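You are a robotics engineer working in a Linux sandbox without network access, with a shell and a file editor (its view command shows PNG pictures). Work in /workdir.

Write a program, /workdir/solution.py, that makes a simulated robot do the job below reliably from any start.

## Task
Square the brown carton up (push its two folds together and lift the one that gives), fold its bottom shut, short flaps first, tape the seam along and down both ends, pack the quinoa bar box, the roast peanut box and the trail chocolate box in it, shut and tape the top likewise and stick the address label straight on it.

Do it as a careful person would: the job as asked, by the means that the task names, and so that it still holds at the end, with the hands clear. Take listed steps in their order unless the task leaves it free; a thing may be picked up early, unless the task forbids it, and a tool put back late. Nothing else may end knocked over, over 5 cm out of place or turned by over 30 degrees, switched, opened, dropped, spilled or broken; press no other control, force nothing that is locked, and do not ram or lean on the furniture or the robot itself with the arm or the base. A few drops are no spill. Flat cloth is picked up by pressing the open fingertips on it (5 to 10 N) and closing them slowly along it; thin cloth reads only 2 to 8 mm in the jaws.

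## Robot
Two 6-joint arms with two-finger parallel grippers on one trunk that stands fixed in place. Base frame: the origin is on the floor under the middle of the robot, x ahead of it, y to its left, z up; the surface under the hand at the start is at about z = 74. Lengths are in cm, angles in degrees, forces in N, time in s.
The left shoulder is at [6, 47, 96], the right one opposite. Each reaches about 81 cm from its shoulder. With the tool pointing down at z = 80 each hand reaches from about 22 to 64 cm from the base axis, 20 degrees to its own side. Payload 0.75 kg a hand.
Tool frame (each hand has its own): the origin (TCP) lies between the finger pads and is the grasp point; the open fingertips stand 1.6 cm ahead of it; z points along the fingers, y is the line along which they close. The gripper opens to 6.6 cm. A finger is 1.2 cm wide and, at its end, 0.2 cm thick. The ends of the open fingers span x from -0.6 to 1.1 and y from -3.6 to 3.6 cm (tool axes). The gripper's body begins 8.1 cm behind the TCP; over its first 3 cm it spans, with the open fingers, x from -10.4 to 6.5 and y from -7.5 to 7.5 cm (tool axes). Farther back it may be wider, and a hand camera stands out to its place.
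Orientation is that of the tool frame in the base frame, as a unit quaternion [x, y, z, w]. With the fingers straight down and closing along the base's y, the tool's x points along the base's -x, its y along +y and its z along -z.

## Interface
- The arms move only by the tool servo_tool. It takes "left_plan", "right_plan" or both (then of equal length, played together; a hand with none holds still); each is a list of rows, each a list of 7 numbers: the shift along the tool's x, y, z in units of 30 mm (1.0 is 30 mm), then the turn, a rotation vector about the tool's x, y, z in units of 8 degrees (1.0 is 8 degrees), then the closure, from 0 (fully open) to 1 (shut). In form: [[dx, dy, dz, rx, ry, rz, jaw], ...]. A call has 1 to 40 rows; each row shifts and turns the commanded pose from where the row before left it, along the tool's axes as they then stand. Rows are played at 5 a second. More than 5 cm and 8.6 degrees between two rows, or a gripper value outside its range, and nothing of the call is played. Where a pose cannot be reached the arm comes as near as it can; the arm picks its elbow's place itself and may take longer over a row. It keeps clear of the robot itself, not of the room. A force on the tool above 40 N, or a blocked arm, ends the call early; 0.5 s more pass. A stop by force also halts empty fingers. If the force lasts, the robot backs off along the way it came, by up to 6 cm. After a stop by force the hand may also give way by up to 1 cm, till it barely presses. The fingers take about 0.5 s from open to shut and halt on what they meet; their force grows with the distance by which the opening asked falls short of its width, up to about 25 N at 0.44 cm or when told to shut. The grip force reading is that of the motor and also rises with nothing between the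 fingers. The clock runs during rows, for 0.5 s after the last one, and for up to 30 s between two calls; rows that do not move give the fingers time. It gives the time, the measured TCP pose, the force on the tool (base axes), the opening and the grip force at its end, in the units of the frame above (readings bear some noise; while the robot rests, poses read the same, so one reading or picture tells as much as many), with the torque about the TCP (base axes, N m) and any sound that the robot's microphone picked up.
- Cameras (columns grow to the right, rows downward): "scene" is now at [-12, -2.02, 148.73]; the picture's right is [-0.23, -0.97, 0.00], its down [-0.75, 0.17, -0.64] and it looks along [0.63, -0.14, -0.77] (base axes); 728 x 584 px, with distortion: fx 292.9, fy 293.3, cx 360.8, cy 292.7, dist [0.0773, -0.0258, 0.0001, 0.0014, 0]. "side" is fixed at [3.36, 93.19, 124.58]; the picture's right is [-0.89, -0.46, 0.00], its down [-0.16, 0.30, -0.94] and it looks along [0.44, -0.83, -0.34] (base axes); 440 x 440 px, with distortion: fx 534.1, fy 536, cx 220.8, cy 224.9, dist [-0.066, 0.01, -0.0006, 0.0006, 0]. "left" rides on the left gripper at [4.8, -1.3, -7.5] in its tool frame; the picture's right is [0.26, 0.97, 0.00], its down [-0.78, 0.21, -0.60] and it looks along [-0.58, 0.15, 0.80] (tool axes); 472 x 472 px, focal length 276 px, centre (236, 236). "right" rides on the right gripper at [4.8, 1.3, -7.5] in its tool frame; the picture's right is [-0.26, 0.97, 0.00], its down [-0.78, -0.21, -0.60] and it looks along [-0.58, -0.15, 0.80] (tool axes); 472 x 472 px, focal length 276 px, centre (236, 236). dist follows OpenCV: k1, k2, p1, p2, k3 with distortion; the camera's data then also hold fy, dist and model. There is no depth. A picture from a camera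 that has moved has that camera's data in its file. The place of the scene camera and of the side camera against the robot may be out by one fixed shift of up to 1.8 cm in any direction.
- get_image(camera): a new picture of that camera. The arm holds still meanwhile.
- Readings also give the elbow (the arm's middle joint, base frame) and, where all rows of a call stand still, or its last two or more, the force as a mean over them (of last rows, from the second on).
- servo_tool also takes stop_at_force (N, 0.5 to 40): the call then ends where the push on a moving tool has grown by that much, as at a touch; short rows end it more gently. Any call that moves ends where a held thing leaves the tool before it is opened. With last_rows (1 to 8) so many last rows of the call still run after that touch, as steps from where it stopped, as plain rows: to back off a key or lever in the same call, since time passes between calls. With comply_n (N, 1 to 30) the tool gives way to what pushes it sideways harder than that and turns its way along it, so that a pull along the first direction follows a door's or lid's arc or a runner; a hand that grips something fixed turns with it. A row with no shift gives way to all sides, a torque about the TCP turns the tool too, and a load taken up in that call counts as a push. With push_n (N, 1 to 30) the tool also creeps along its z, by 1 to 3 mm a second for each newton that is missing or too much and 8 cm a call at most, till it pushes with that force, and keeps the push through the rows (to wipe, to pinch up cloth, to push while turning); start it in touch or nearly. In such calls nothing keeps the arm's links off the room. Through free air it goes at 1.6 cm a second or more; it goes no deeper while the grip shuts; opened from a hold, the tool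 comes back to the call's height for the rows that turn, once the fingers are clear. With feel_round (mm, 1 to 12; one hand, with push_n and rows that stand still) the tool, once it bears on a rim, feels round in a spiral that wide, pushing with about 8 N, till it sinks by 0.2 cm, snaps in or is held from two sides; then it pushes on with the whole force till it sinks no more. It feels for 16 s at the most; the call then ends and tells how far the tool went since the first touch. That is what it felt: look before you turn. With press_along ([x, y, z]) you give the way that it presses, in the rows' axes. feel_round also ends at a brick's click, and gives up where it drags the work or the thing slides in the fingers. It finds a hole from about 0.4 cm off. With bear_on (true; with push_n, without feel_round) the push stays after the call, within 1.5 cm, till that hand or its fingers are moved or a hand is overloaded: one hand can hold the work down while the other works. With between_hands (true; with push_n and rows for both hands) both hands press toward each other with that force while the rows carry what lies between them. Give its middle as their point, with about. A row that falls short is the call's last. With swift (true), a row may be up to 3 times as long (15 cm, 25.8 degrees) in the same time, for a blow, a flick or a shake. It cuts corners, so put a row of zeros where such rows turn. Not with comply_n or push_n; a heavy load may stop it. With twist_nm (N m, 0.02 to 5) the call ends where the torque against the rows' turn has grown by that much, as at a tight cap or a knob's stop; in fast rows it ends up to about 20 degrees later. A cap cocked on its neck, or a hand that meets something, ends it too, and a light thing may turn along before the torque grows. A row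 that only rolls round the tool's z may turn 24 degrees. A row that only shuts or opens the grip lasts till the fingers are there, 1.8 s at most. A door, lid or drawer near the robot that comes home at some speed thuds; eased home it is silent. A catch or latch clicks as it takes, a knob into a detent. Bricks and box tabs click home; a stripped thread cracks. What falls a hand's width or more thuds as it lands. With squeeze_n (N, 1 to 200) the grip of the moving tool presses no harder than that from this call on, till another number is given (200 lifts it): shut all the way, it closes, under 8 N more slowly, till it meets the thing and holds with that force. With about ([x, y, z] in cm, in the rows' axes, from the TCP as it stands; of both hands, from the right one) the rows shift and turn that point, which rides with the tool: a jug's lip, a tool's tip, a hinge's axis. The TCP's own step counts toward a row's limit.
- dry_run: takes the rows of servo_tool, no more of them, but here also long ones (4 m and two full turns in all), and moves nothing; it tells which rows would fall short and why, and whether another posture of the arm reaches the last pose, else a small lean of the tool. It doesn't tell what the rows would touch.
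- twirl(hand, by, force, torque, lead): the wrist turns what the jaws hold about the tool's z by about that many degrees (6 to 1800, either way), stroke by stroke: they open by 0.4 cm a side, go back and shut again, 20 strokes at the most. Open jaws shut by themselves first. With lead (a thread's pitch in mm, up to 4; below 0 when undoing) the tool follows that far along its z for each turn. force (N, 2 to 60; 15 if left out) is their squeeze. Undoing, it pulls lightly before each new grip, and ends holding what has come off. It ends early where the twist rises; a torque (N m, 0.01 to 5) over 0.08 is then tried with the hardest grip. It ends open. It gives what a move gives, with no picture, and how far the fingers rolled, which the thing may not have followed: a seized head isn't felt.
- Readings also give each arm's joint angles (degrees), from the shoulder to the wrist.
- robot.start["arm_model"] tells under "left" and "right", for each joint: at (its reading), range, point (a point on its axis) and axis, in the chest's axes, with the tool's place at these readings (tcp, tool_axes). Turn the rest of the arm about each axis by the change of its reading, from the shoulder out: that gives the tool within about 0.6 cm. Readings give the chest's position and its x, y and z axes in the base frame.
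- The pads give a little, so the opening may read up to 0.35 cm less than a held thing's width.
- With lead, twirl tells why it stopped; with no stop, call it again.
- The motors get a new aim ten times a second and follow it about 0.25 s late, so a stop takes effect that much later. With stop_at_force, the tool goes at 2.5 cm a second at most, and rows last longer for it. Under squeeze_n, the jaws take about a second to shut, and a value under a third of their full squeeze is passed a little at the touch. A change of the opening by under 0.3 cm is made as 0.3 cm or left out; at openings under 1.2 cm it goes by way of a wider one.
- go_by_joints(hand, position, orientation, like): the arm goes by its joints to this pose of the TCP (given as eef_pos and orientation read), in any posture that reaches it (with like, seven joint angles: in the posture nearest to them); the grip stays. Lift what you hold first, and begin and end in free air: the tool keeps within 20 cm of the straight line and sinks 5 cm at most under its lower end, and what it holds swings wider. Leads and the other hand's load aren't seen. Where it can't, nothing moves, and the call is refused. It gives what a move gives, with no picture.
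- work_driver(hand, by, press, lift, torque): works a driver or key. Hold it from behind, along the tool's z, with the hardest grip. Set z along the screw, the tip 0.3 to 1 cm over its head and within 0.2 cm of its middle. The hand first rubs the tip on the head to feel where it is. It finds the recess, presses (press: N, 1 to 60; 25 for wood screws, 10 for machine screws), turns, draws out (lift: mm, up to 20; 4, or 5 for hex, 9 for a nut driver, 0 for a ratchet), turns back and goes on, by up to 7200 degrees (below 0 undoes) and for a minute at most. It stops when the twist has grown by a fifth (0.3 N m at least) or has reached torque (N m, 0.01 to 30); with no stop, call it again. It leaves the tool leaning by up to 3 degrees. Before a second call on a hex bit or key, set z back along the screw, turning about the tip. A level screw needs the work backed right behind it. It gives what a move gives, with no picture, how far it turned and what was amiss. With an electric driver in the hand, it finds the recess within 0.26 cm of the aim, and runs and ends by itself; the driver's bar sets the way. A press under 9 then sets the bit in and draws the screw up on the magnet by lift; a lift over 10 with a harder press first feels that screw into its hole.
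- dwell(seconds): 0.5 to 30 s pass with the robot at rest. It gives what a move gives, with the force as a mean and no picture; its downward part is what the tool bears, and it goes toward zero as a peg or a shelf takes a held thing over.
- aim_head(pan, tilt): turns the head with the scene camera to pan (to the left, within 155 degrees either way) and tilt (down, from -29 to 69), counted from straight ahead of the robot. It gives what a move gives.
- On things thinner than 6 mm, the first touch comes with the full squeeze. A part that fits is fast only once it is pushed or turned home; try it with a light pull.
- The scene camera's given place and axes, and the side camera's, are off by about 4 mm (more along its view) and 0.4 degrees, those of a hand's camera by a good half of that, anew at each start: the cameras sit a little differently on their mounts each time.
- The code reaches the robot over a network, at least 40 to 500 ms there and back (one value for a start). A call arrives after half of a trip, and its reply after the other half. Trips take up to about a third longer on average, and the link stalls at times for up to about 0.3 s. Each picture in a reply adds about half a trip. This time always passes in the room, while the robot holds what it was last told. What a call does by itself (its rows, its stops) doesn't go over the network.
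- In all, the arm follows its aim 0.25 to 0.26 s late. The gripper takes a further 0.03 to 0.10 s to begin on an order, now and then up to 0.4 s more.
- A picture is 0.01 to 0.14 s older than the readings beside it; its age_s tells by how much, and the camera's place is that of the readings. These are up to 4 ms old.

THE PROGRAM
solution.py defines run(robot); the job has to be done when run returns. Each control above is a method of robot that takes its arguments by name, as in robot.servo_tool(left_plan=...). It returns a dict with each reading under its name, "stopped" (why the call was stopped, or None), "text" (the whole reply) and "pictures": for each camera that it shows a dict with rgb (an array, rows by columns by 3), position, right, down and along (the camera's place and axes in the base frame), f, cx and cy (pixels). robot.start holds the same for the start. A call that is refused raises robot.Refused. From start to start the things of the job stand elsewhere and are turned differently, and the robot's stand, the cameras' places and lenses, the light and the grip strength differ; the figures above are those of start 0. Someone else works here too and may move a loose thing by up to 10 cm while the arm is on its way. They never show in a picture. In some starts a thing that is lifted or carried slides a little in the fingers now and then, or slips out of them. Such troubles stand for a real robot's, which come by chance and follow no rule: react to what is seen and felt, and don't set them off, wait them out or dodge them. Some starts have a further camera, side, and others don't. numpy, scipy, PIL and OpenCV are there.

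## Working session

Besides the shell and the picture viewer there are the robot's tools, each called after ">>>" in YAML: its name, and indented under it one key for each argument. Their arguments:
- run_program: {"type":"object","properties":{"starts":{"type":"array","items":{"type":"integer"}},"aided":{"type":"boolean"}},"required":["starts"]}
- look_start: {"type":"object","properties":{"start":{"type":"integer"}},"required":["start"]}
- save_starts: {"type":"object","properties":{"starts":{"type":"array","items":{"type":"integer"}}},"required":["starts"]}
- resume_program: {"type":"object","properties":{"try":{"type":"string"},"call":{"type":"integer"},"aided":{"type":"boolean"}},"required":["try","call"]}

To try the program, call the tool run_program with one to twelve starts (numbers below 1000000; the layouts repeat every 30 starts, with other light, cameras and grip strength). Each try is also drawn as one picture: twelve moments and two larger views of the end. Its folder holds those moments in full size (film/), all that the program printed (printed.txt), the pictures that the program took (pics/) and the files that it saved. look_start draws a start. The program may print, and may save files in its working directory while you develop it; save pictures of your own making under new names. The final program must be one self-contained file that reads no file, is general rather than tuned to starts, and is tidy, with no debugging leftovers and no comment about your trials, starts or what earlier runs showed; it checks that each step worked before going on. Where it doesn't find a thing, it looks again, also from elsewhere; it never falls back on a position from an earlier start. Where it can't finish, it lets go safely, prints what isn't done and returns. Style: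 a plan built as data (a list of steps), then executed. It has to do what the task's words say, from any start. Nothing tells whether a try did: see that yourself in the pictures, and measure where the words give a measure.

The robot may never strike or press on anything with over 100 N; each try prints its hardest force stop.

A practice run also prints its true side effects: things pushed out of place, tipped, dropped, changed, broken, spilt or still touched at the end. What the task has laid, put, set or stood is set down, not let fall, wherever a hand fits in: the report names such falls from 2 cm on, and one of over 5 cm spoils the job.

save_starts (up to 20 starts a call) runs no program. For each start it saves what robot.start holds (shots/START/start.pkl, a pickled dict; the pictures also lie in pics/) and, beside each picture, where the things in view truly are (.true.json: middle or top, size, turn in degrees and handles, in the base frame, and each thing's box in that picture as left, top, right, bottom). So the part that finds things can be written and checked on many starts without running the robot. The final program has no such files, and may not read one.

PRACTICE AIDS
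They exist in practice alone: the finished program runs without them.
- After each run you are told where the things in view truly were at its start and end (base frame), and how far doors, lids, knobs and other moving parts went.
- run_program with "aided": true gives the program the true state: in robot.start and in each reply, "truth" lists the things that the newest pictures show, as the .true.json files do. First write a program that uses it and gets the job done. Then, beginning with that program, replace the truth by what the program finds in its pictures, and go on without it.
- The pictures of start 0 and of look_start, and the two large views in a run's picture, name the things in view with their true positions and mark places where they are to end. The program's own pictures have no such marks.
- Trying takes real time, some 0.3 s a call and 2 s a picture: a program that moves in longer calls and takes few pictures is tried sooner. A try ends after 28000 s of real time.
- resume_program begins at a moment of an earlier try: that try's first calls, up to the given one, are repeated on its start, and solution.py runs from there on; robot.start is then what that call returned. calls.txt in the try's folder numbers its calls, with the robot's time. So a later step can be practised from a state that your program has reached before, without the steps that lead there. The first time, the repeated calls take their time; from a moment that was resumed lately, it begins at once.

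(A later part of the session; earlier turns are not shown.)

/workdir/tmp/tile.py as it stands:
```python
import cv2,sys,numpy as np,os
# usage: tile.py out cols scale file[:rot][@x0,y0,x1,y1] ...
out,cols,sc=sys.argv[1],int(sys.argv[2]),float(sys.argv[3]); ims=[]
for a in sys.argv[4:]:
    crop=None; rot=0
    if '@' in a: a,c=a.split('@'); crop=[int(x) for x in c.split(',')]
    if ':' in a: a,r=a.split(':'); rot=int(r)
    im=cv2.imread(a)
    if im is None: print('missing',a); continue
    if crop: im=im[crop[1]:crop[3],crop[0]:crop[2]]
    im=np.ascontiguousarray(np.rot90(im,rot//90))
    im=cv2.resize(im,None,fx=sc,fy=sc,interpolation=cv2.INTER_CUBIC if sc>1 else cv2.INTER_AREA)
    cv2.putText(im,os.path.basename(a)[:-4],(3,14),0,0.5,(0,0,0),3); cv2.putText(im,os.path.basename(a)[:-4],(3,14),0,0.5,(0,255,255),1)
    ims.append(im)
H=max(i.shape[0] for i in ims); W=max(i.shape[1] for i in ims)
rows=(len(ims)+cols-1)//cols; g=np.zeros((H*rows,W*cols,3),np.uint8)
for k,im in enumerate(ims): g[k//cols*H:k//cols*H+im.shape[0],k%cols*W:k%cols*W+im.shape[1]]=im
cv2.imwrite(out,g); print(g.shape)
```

View /workdir/runs/124_start913/film.png

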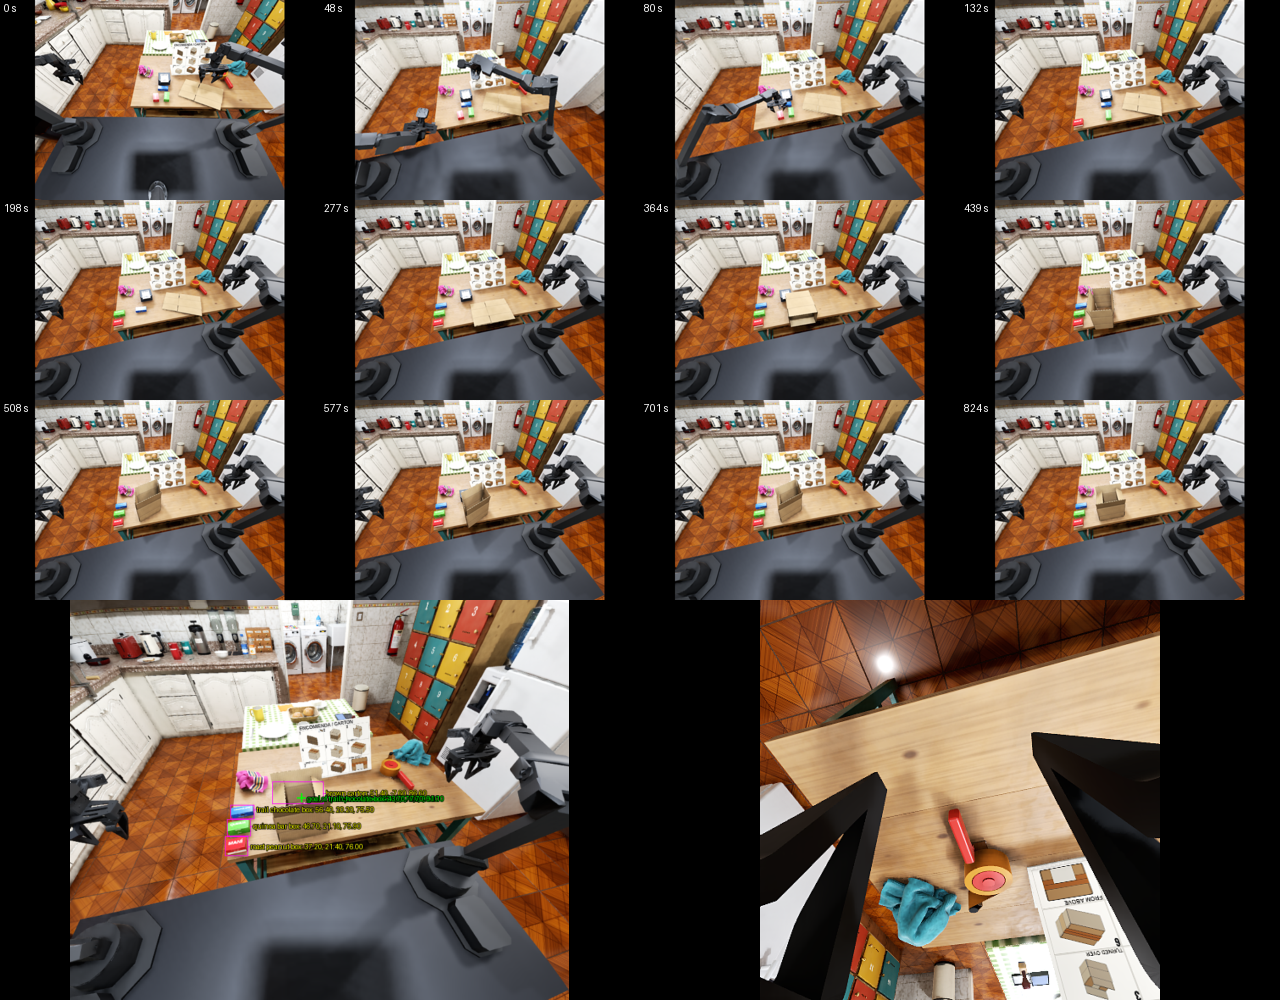

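```bash
cd /workdir && cp tmp/a.png tmp/fin124.png; P=runs/124_start913/pics; ls $P | grep png | tail -14 | tr '\n' ' '; python3 tmp/tile.py tmp/t.png 4 3 $(for f in $(ls $P | grep scene.png | tail -12); do echo $P/$f@260,200,420,360; done); sed -n 170,276p runs/124_start913/calls.txt | awk '{printf "%s:%s:%s ", $1,$2,substr($4,1,3)}'
```

```text
154_scene.png 164_scene.png 175_scene.png 184_scene.png 200_scene.png 209_scene.png 225_scene.png 233_scene.png 250_scene.png 258_scene.png 269_scene.png 277_scene.png 290_scene.png 298_scene.png (1440, 1920, 3)
170:517.2:ser 171:518.9:ser 172:523.7:ser 173:526.4:ser 174:527.7:ser 175:529.0:ser 176:537.0:ser 177:537.1:get 178:544.4:ser 179:547.9:ser 180:549.0:ser 181:550.1:ser 182:551.1:ser 183:552.2:ser 184:553.4:ser 185:554.4:ser 186:555.6:ser 187:556.7:ser 188:557.8:ser 189:568.5:dwe 190:571.0:ser 191:577.0:ser 192:577.2:get 193:586.2:ser 194:587.9:ser 195:592.4:ser 196:596.0:ser 197:597.3:ser 198:598.4:ser 199:606.4:ser 200:606.5:get 201:616.1:ser 202:618.8:ser 203:619.9:ser 204:620.8:ser 205:621.7:ser 206:622.8:ser 207:623.7:ser 208:624.6:ser 209:625.5:ser 210:627.1:ser 211:628.0:ser 212:629.9:ser 213:635.0:ser 214:636.9:ser 215:642.2:ser 216:642.4:get 217:651.5:ser 218:653.2:ser 219:657.4:ser 220:659.9:ser 221:661.3:ser 222:662.4:ser 223:670.3:ser 224:670.5:get 225:680.0:ser 226:682.8:ser 227:683.9:ser 228:685.0:ser 229:686.2:ser 230:687.1:ser 231:689.0:ser 232:694.1:ser 233:696.1:ser 234:701.2:ser 235:701.4:get 236:710.4:ser 237:712.1:ser 238:716.5:ser 239:718.8:ser 240:720.1:ser 241:721.2:ser 242:729.1:ser 243:729.3:get 244:738.9:ser 245:741.6:ser 246:742.7:ser 247:743.8:ser 248:744.7:ser 249:745.9:ser 250:747.2:ser 251:748.1:ser 252:750.0:ser 253:755.2:ser 254:757.1:ser 255:762.2:ser 256:762.4:get 257:771.9:ser 258:773.6:ser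 259:778.1:ser 260:780.4:ser 261:781.7:ser 262:782.8:ser 263:790.7:ser 264:790.9:get 265:800.5:ser 266:803.2:ser 267:804.3:ser 268:805.4:ser 269:806.4:ser 270:807.4:ser 271:808.8:ser 272:809.7:ser 273:811.6:ser 274:816.7:ser 275:818.6:ser 276:823.7:ser 
```

View /workdir/tmp/t.png

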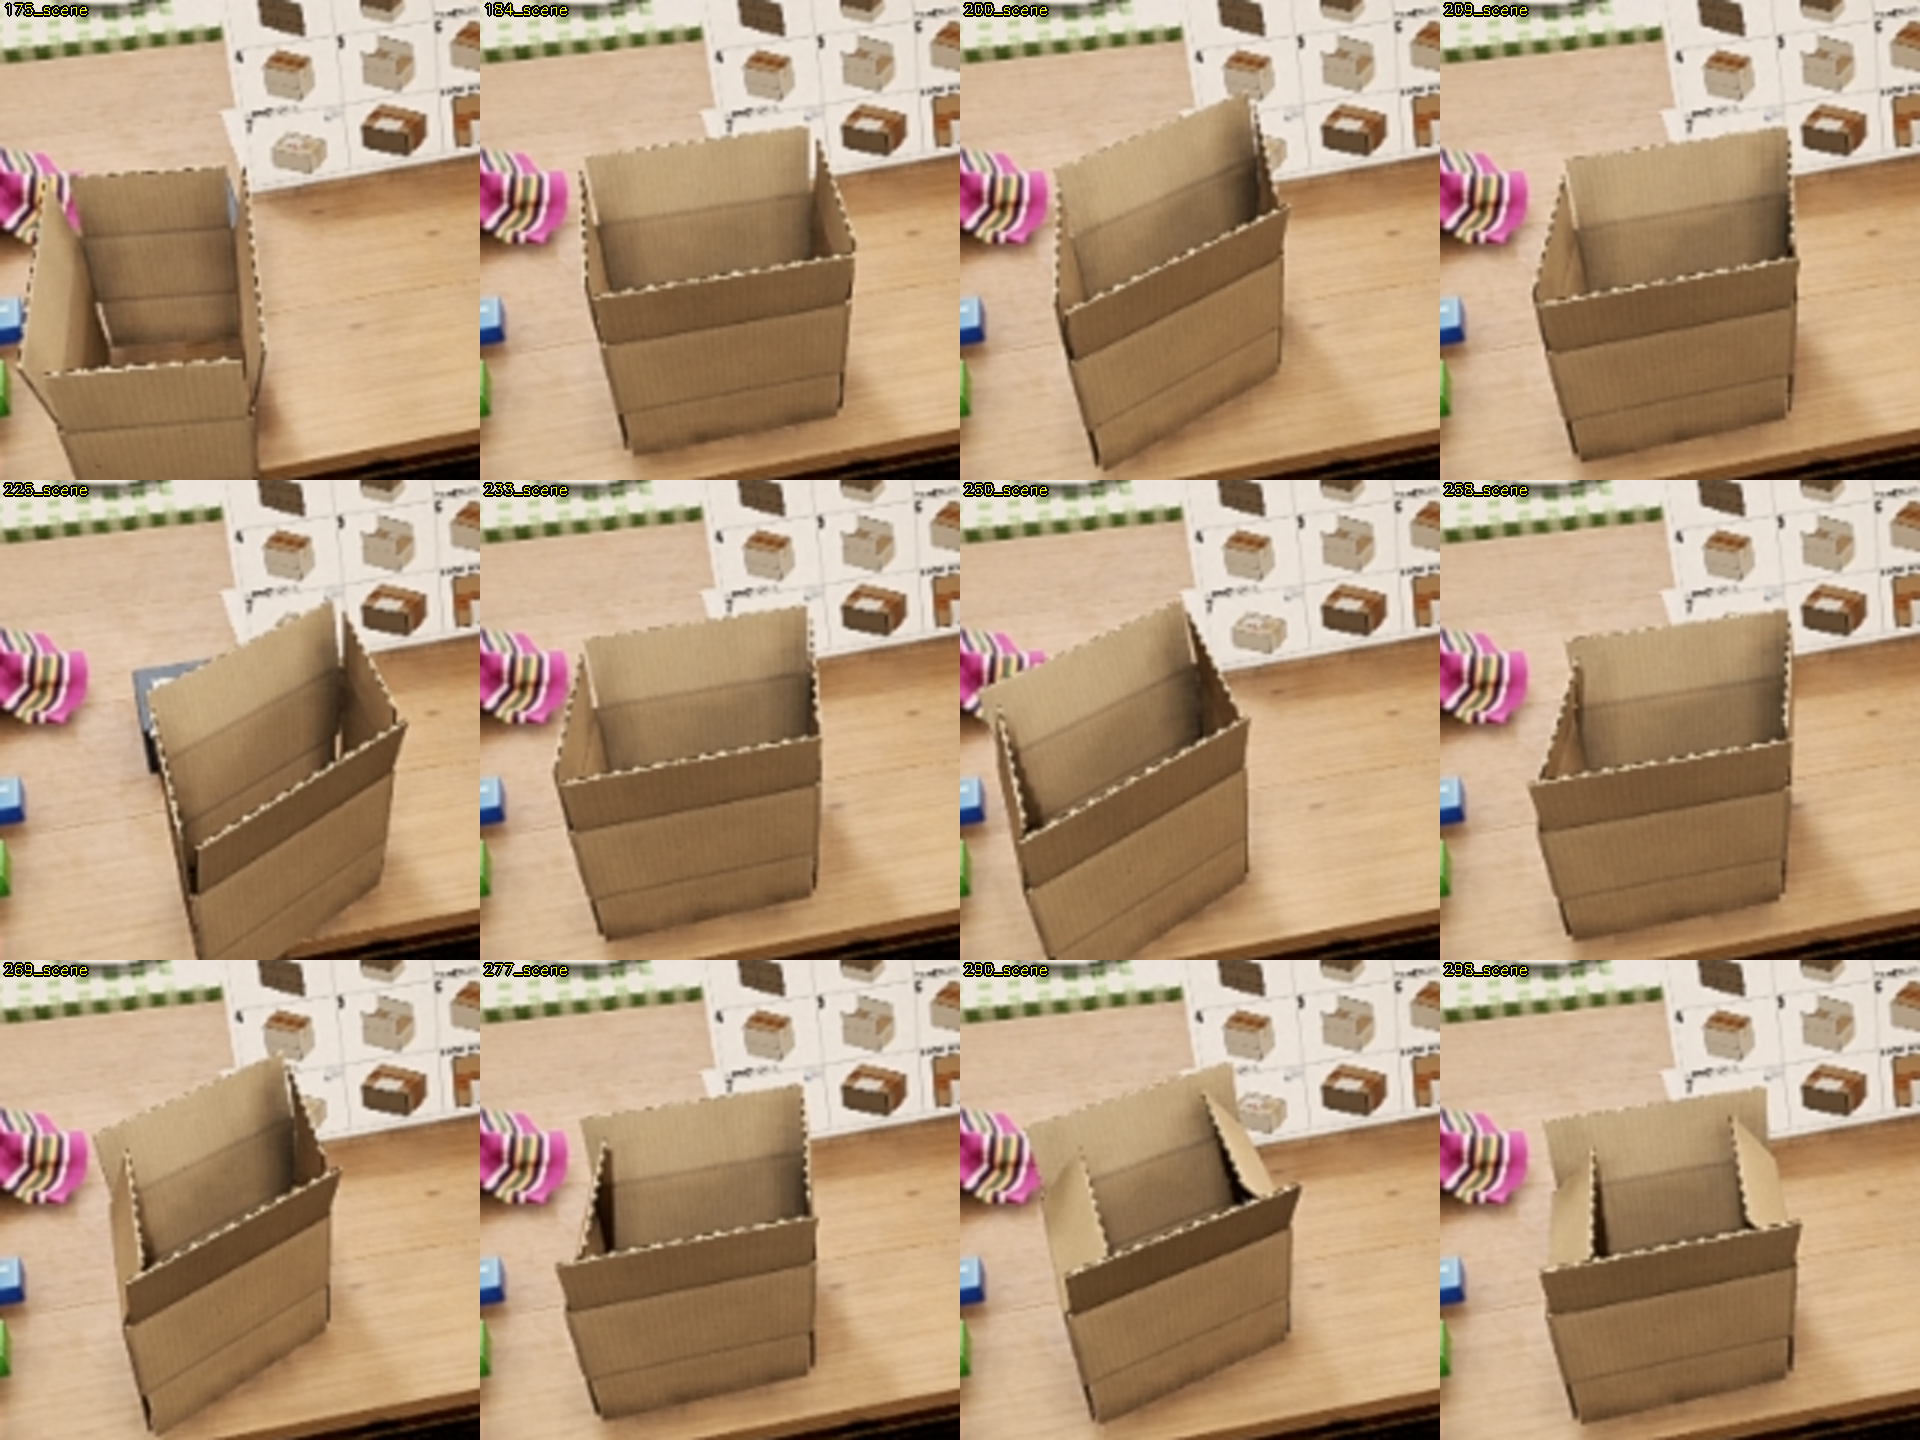

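View /workdir/tmp/fin124.png

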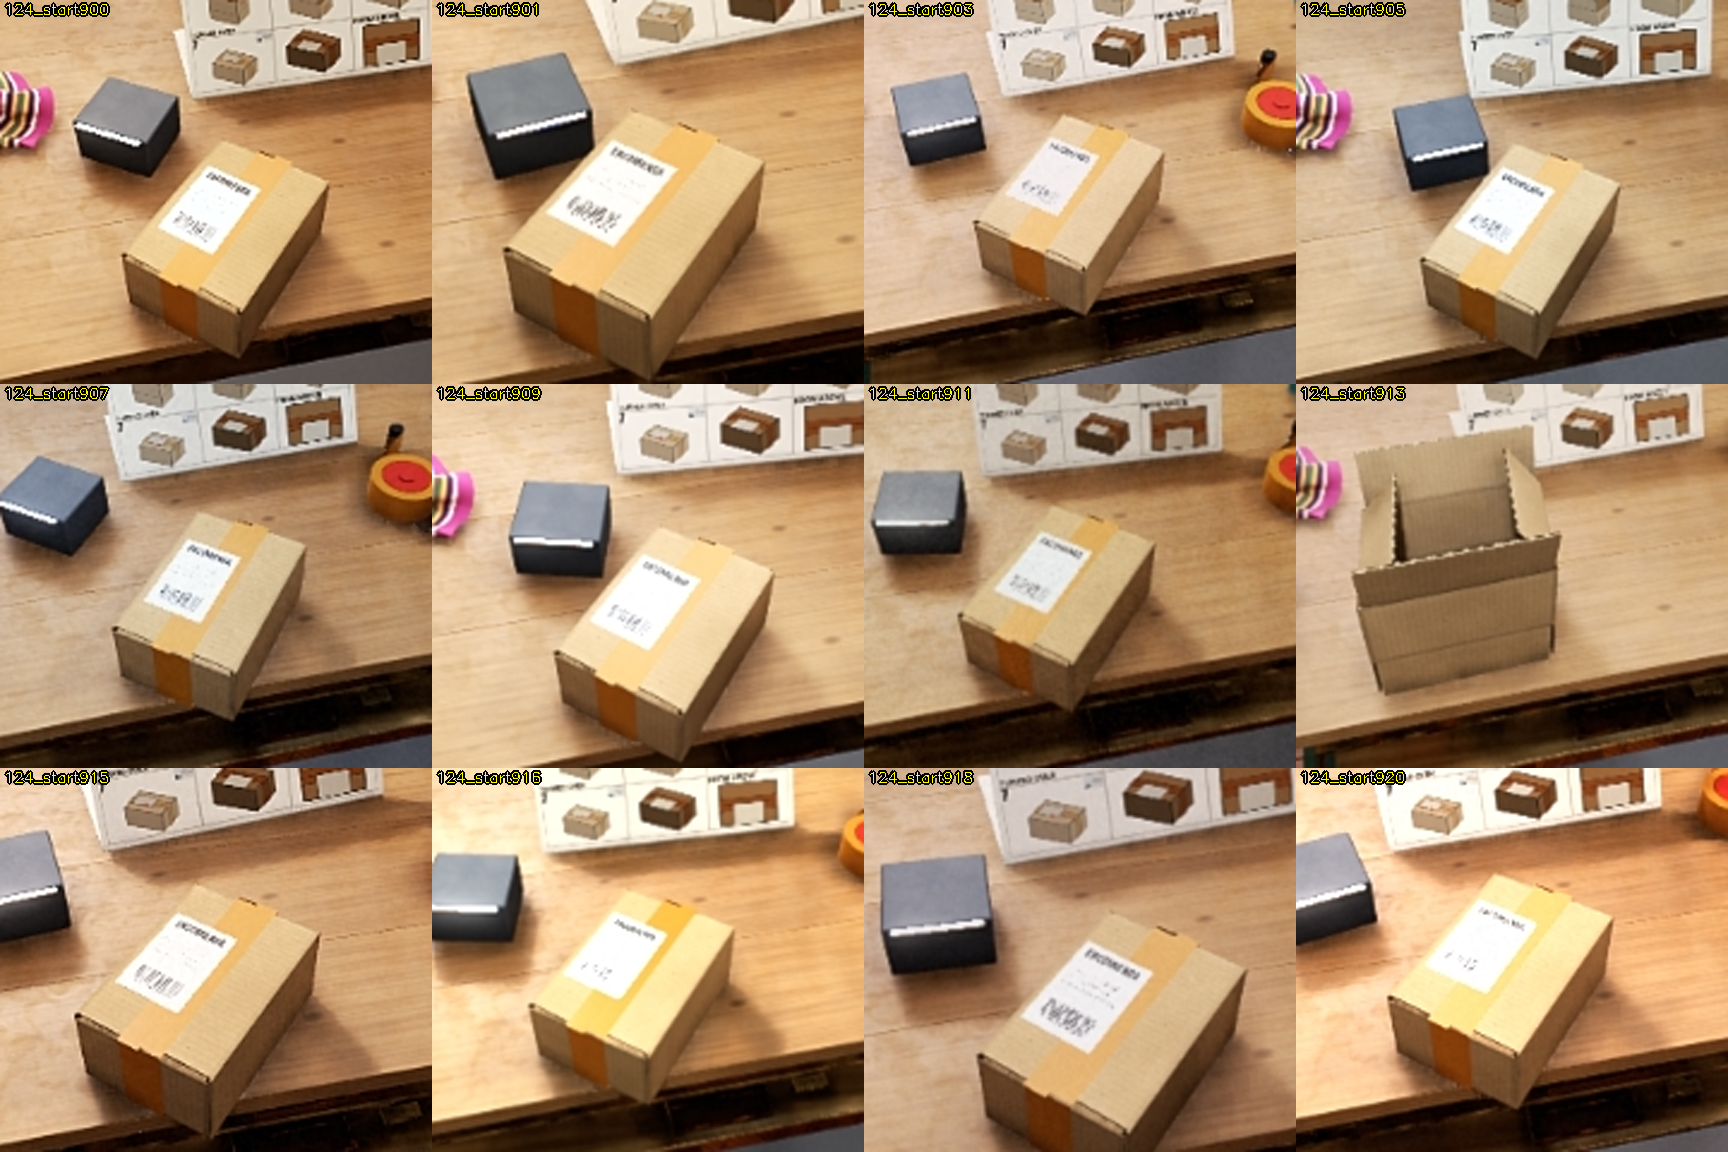

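```bash
cd /workdir && sed -n 1,62p src/50_job.py; sed -n 97,134p src/50_job.py; sed -n 194,211p src/50_job.py; sed -n 543,624p src/50_job.py; cat src/37_poses.py; cat tmp/lib.py
```

```text
# ---------------------------------------------------------------- the job

SURVEY = np.array([[0, -20, 152, 80, 38, -42], [18, -42, 152, -4, 26, 60], [58, -36, 162, -90, 30, 38],
                   [78, -4, 134, -62, 64, 96], [64, 0, 98, -20, 72, 70], [54, -16, 104, 4, 60, 72],
                   [50, -2, 106, 12, 56, 34], [50, 22, 60, -40, 74, -18]], float)
DOWN = frame(-Z, y=Y)
LYING = np.column_stack([-Y, Z, -X])
AJAR = 12       # least angle of the carton's walls at which a fingertip gets under the fold
SQUARED = 72    # least angle of its walls once it has been squared up
PITCH = 21      # by how much the hand leans back as it packs
LEEWAY = 2.0    # how far beside the lying carton the fingertips come down
END = LONG / 2 + CARD
TAPE_SPOTS = np.array([(-END, -2.9), (-END, -2), *[(along, 0.4) for along in range(-10, 11, 2)], (END, -1.8), (END, -2.8)])

# Where the carton stands for each kind of work: how far in from the table's edge, and its y, for a near and for a far table.
SPOTS = {"folding": ((12, 12), (-13, -8.5)), "taping": ((9.5, 9.5), (-14.5, -12)),
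         "rolling": ((11, 11), (-9, -8)), "packing": ((7.5, 6.5), (-1.5, 2.5)), "aside": ((7.5, 6.5), (-13, -9))}

# A way to bear on the carton: its merit, the pose in the carton's axes and how far the fingers point down at each station.
Bearing = namedtuple("Bearing", "merit grip dips")


class Job:
    def __init__(self, robot):
        self.robot, self.body = robot, Body(robot)
        self.left, self.right = self.body.arms
        self.head = np.zeros(6)     # error of the scene camera
        self.corner = None          # near left corner of the table
        self.things = {}            # Blocks of what stands on the table, by name
        self.carton = None          # the carton as last seen
        self.hoped = []             # where it may have been taken since
        self.flaps = np.zeros(8)    # the angles at which its flaps should rest
        self.home = None            # where the tape gun belongs
        self.gun_hold = None        # the gun's axes in the hand
        self.fresh_tape = False     # whether tape has been laid and not yet checked
        self.put_back = {}          # for each hand that carries something, how to set it down again
        self.attempt = 0

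    # ------------------------------------------------------------ looking

    def look(self, arm=None):
        name = "scene" if arm is None else arm.side
        view = View(self.robot.get_image(camera=name)["pictures"][name], arm)
        return view.correct(self.head) if arm is None else view.correct(arm.mount, arm.zero)

    def seek(self, name, fit, near):
        """Find a thing with the scene camera; failing that, look again, and then with each hand toward where it may be."""
        found = fit(self.look()) or fit(self.look())
        for arm in self.body.arms:
            post, outward = MIRROR[arm.side] @ vec(24, -28, 112), 14 if arm is self.left else -14
            for aside in (0, 25, -25):
                if found is None:
                    self.body.go(arm, *self.route(arm, Pose(post, turn(Z, yaw_of(near - post) - outward + aside) @ DOWN, OPEN)))
                    found = fit(self.look(arm))
                    if found or aside < 0:
                        self.withdraw(arm)
        if found is None:
            raise Trouble(f"the {name} was not found")
        return found

    def on_table(self, view):
    def find_carton(self):
        guesses = [guess._replace(wall=wall, flaps=self.flaps) for guess in [self.carton] + self.hoped
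                   for wall in ((2, 14, 24, 40, 60, 78, 90) if guess.lying and guess.wall < SQUARED else (guess.wall,))]

        def fit(view):
            fits = []
            for radius, spin, enough in ((12, 24, 0.42), (24, 72, 0.34)):
                fits.append(fit_carton(view, guesses, radius, range(-spin, spin + 1, 4), self.corner[0]))
                found, seen = max(fits, key=lambda fit: fit[1])
                if seen > (enough if view.arm is None else 0.48):
                    return found
            expected = min(np.linalg.norm(found.middle - guess.middle) for guess in guesses) < 3
            return found if expected and seen > 0.23 and view.arm is None else None

        self.carton, self.hoped, self.body.stirred = self.seek("carton", fit, guesses[-1].middle), [], False
        self.things["carton"] = self.carton._replace(flaps=self.flaps).block()
        return self.carton

    def find_flat(self, beyond=0.0):
        """Find the lying carton; gives a spot at or beyond its left fold, the direction to the other fold and the angle of its walls."""
        carton = self.find_carton()
        along, half = carton.axes[:, 0], (LONG + WIDE * cos(carton.wall)) / 2
        return at_height(carton.middle - along * (half + beyond), TABLE), yaw_of(along), carton.wall

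    def find_seam(self):
        """Find the upright carton, unless it has just been seen."""
        if not (self.find_carton() if self.body.stirred else self.carton).upper.any():
            raise Trouble("the carton is not upright")
        return self.carton.seam

    def glance(self, view, radius=2):
        """Follow a slight shift of the shut carton while the hands are over it; tells whether it is still there."""
        shut = self.carton._replace(flaps=np.where(self.carton.upper, 90, self.flaps))
        found, seen = fit_carton(view, [shut], radius, range(-2 * radius, 2 * radius + 1, 4), self.corner[0])
        if seen > 0.3:
            self.carton = found
        return seen > 0.3

    def calibrate(self):
        self.robot.aim_head(pan=-12, tilt=47)
        self.withdraw()
        views = [self.look()]
        for k in range(len(SURVEY)):
            self.body.fly({arm: Pose(*forward(arm.side, SURVEY[(k + lead) % len(SURVEY)]), OPEN)
                           for arm, lead in ((self.left, 4), (self.right, 0))})
            views += [self.look(arm) for arm in self.body.arms]
        errors, agreeing, _ = solve_errors(views)
        if agreeing < 300:
            raise Trouble("the cameras do not agree")
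        for arm, row in zip(self.body.arms, errors):
            arm.mount, arm.zero = row[:6], row[6:]
        self.head = errors[2, :6]
        self.withdraw()

    # ------------------------------------------------------------ the small boxes

    def spot(self, work):
        ahead, y = (np.interp(self.corner[0], [27, 32.5], pair) for pair in SPOTS[work])
        return vec(self.corner[0] + ahead, min(y, self.corner[1] - 25.8), 0)

    # ------------------------------------------------------------ flaps

    def upper_flaps(self, short):
        """The numbers of two upper flaps, left and right."""
        carton = self.carton
        leftward = np.array([-Y, Y, X, -X]) @ carton.axes.T @ heading(carton.seam[1] - (0 if short else 90))
        return carton.upper.argmax() + np.array([leftward.argmax(), leftward.argmin()])

    def check_flaps(self, short, angles, slack):
        """See that the flaps on the left and on the right have not stopped short of given angles."""
        numbers = self.upper_flaps(short)
        travel, self.flaps[numbers] = angles - self.flaps[numbers], angles
        seen = self.find_carton().flaps[numbers]
        short_by = (angles - seen) * np.sign(travel)
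        sprung = (slack < np.minimum(short_by, abs(travel))) & (short_by < abs(travel) + 12)
        if sprung.any() and self.attempt < 2:
            self.flaps[numbers] = np.where(sprung, seen, angles)
            raise Trouble("a flap has sprung back")

    def swing(self, spot, seam, slack):
        """Take the carton by a long flap and set it on a spot with its seam in a given direction."""
        body, (rim, yaw) = self.body, self.find_seam()
        spot, angles = at_height(self.spot(spot), rim[2]), dict(zip(("left", "right"), self.flaps[self.upper_flaps(False)]))
        if angles["right"] < 25:
            gap, holds = OPEN, [(self.right, "right", 0, 0)]
        else:       # a leaning flap is taken by its end, where the other one is not in the way
            gap, holds = 3.4, [(self.left, "right", 9, -65), (self.left, "left", 9, -65), (self.right, "left", -9, 65)]

        def miss(rim, yaw):
            return max(np.linalg.norm(rim - spot), abs(yaw - seam) / 2.4)

        def way(arm, side, along, slant, flip, skew):
            poses = [flap_pinch(side, rim + (spot - rim) * t, yaw + (seam - yaw) * t, angles[side], flip, along, flip * slant + skew)
                     for t in np.linspace(0, 1, 7)]
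            return min(reach(arm.side, poses + [backed(pose, 5) for pose in poses]), 6) - abs(skew) / 10, arm, poses

        if miss(rim, yaw) < slack - self.attempt / 2 or self.carton.flaps[self.upper_flaps(False)].min() > 70:
            return
        _, arm, poses = max((way(*hold, flip, skew) for hold, flip, skew in product(holds, (1, -1), range(-30, 31, 10))), key=lambda option: option[0])
        body.go(arm, *self.route(arm, backed(poses[0], 5, gap)))
        body.go(arm, poses[0]._replace(gap=gap), step=1.2)
        body.go(arm, Pose(gap=0.0), squeeze_n=14)
        self.hoped = [self.carton._replace(middle=spot, axes=turn(Z, seam - yaw) @ self.carton.axes)]
        body.go(arm, *[shifted(pose, 0.8 * Z) for pose in poses], poses[-1], step=1.2, swing=4, free=False)
        body.go(arm, Pose(gap=gap), free=False)
        body.go(arm, backed(poses[-1], 5, gap))
        self.withdraw(arm)
        if miss(*self.find_seam()) > slack:
            raise Trouble("the carton did not come along")

    def bend(self, left, right):
        """Pinch each long flap, hold it at a first angle till it sets and let go at a second."""
        body, (rim, yaw) = self.body, self.find_seam()
        angles = {arm: (now, *then) for arm, now, then in zip(body.arms, self.flaps[self.upper_flaps(False)], (left, right))}

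        def pinch(arm, stage, style, gap=0.0, back=0.0):
            return backed(flap_pinch(arm.side, rim, yaw, np.interp(stage, [0, 1, 2], angles[arm]), *style), back, gap)

        def room(arm, style):
            return reach(arm.side, [pinch(arm, stage, style, back=4.5 * (stage in (0, 2))) for stage in np.linspace(0, 2, 25)])

        def play(stages, gap=0.0, back=0.0, **options):
            body.move({arm: [pinch(arm, stage, styles[arm], gap, back) for stage in stages] for arm in body.arms}, **options)

        staggers = [{arm: max(((1, along), (-1, along)), key=lambda style: room(arm, style)) for arm, along in zip(body.arms, stagger)}
                    for stagger in ((7, -1), (-1, 7))]
        styles = max(staggers, key=lambda option: min(room(arm, option[arm]) for arm in body.arms))
        body.move({arm: self.route(arm, pinch(arm, 0, styles[arm], OPEN, 4.5)) for arm in body.arms})
        play([0], OPEN, step=1.2)
        play([0], squeeze_n=200)
        play(np.linspace(0, 1, 9), step=0.8, swing=3, free=False)
        body.wait(10)
        play(np.linspace(1, 2, 4), step=0.8, swing=3, free=False)
        play([2], OPEN, free=False)
        play([2], OPEN, 4.5, step=1.5)
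        self.withdraw()
        self.check_flaps(False, (left[1], right[1]), 20)



# ---------------------------------------------------------------- hand poses

# A way to bear on a flap: whether it is a short one, the finger that bears (1 upper, -1 lower, 0 both abreast), the opening,
# and the fingers' pitch and their distance from the crease as the flap goes down.  Only the pads grip: a finger's back skids.
Touch = namedtuple("Touch", "short finger gap pitches levers")
HOOK = Touch(True, -1, 4.6, [50] * 4, [6] * 3)                      # folds with the lower pad
PROP = Touch(True, -1, OPEN, [55] * 4, [6] * 3)                     # backs the carton with the lower pad
TUCK = Touch(True, 0, OPEN, [15, 32, 45, 72], [6, 4.2, 3.6])        # presses a flap into the carton
ASTRIDE = Touch(False, 1, OPEN, [22, 53, 51, 51], [6, 4.6, 4.6])    # the lower finger ends on the wall and can brace it
POKE = Touch(False, 0, 0.0, [22, 31, 38, 38], [6, 4.6, 4.6])


def flap_press(side, rim, yaw, touch):
    """How a hand folds the flap on its side: gives its pose as a function of the flap's angle."""
    out = heading(yaw if touch.short else yaw - 90) * (1 if side == "left" else -1)
    half, moment = (LONG / 2, 22) if touch.short else (WIDE / 2, 30)

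    def press(skew, flip, angle, share=1.0, off=0.0, radius=None, brace=0.0):
        up, normal = Z * cos(angle) - out * sin(angle), out * cos(angle) + Z * sin(angle)
        pitch, lever = np.interp(angle, [0, 50, 90, 152], touch.pitches), np.interp(angle, [30, 100, 135], touch.levers)
        axes, lower = frame(heading(yaw_of(-out) + skew, pitch), x=-Z), heading(yaw_of(-out), pitch + 90)
        if touch.finger:
            axes = turn(lower, -skew) @ frame(heading(yaw_of(-out), pitch), y=flip * lower)
        tip = rim + out * half + up * (radius or lever) + normal * (CARD + off + 0.6 * abs(axes[:, 0] @ normal))
        push = (normal + Z * (0 if radius else 0.3 * max(cos(angle), 0))) * share * moment / lever + out * brace * moment / touch.levers[0]
        return tip_pose(tip + touch.finger * lower * touch.gap / 2, axes, touch.gap, -push)

    def room(style):
        stages = [(0, 0, 3), (0, 0, 0, 3), (25,), (50, 0, 2.5), (50,), (90,)] + [(152,)] * (touch is TUCK)
        return min(reach(side, [press(*style, *stage) for stage in stages]), 7) - abs(style[0]) / 15

    return partial(press, *max(product((0,) if touch.short else range(0, 50, 5), (1, -1)), key=room))


def flap_pinch(side, rim, yaw, angle, flip, along=0.0, skew=0.0):
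    """A hand pinching the edge of the long flap on one side."""
    out = heading(yaw - 90 if side == "left" else yaw + 90)
    up = Z * cos(angle) - out * sin(angle)
    return Pose(rim + out * (WIDE + CARD) / 2 + heading(yaw) * along + up * (FLAP - 2.2),
                frame(-up, x=flip * heading(yaw)) @ turn(Y, skew), 0.0)


def fold_lift(fold, yaw, angle, force=0.0, down=0.0):
    """The right hand with its fingertips on the lying carton's right fold, given the left fold and the angle of the walls."""
    return tip_pose(fold + heading(yaw) * (LONG + 0.3 + WIDE * cos(angle)) + Z * WIDE * sin(angle),
                    frame(heading(yaw + 180, 45), x=-Z), OPEN, -heading(yaw) * force - Z * down)


def straddle(rim, yaw, up=0.0, force=0.0):
    """The left hand with a fingertip on each long flap."""
    return tip_pose(rim + heading(yaw) * 4 + Z * (0.75 + up), frame(heading(yaw + 180, 55), x=-Z), OPEN, -Z * force)


def steady(rim, yaw, up=0.0, force=0.0):
    """The left hand on the left flap, out of the tape gun's way."""
    poses = [tip_pose(rim + heading(yaw - 90) * 5.8 + heading(yaw) + Z * (0.8 + up), frame(heading(yaw + 90 + skew, 45), x=-Z), 0.0, -Z * force)
             for skew in (45, 35, 25, 15, 0)]
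    return poses[max([0] + [k for k, pose in enumerate(poses) if reach("left", [shifted(pose, Z * (4 - up))]) > 6])]


def handle_grip(spot, yaw, pitch, flip=1):
    """A hand that holds the tape gun's handle from above."""
    return Pose(spot, frame(heading(yaw, pitch), y=flip * heading(yaw + 90)), 0.0)


def label_grip(label, skew, up=0.0, gap=0.0):
    """The left hand pinching a label's near edge, lifted along the arc of peeling."""
    tip = label.middle + label.axes @ vec(1.2 - LABEL[0] / 2 + min(up, 6.5) ** 2 / 21, 1.5 * sin(skew), 0.3 + up)
    return tip_pose(tip, label.axes @ turn(Y, 17 + min(up, 4) * 2.5) @ frame(heading(-skew), y=-Z), gap)
import pickle,glob,sys,os,numpy as np,cv2
np.set_printoptions(precision=1,suppress=True,linewidth=200)
exec(''.join(open(f).read() for f in sorted(glob.glob('/workdir/src/[0-8]*.py'))))
def load(run): return pickle.load(open(f'/workdir/runs/{run}/log.pkl','rb'))
def view(run,v):
    w=View.__new__(View); w.rgb=cv2.imread(f'/workdir/runs/{run}/'+v['name'])[:,:,::-1].copy(); w.arm=None
    w.matrix,w.dist,w.origin,w.axes=v['matrix'],v['dist'],v['origin'],v['axes']; w.meta=v; return w
def named(run,name): return view(run,next(v for v in load(run)['views'] if v['name'].startswith(name)))
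import json
STARTS=sorted(int(s) for s in os.listdir('/workdir/shots'))
def shot(s,cam='scene'):
    r=pickle.load(open(f'/workdir/shots/{s}/start.pkl','rb')); T={t['name']:t for f in glob.glob(f'/workdir/shots/{s}/pics/*.true.json') for t in json.load(open(f))['things']}
    return View(r['pictures'][cam]),T
def blk(t): return Block(vec(*t['centre']),t['yaw'],vec(*t['size']))
def sheet(ims,cols,out='/workdir/tmp/t.png'):
    ims=list(ims); ims+=[0*ims[0]]*(-len(ims)%cols); cv2.imwrite(out,np.vstack([np.hstack(ims[k:k+cols]) for k in range(0,len(ims),cols)])[:,:,::-1])
def crop(w,p,hw,hh,s,pts=(),text=''):
    c=w.project(p).round(); M=np.array([[s,0,-(c[0]-hw)*s],[0,s,-(c[1]-hh)*s]],float); im=cv2.warpAffine(w.rgb,M,(int(2*hw*s),int(2*hh*s)),flags=cv2.INTER_CUBIC)
    for q in (w.project(pts) if len(pts) else ()): cv2.circle(im,tuple((M@np.r_[q,1]).round().astype(int).tolist()),1,(0,255,255),-1)
    cv2.putText(im,str(text),(2,12),0,0.45,(0,0,0),3); cv2.putText(im,str(text),(2,12),0,0.45,(255,255,0),1); return im
def unplain(d):
    f = lambda v: globals()[v[0]](*map(f, v[1:])) if isinstance(v, tuple) and v and isinstance(v[0], str) and v[0][0].isupper() else {k: f(x) for k, x in v.items()} if isinstance(v, dict) else [f(x) for x in v] if isinstance(v, list) else v
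    return {k: f(v) for k, v in d.items()}
def job_at(run,snap):
    job=Job.__new__(Job); job.__dict__.update(unplain(load(run)['snaps'][snap]['job'])); return job
def pic(run,n,arm=None):
    d=json.load(open(f'/workdir/runs/{run}/pics/{n}.json')); d['rgb']=cv2.imread(f'/workdir/runs/{run}/pics/{n}.png')[:,:,::-1].copy(); return View(d,arm)
def names(run):
    return sorted((os.path.basename(f)[:-4] for f in glob.glob(f'/workdir/runs/{run}/pics/*.png')),key=lambda n:int(n.split('_')[0]))
def recal(run):
    ns=[n for n in names(run) if not n.startswith('000')][:17]; views=[pic(run,ns[0])]
    for k,n in enumerate(ns[1:]):
        side=n.split('_')[1]; views.append(pic(run,n,namedtuple('A','side q')(side,SURVEY[(k//2+4*(side=='left'))%8])))
    return solve_errors(views)
```

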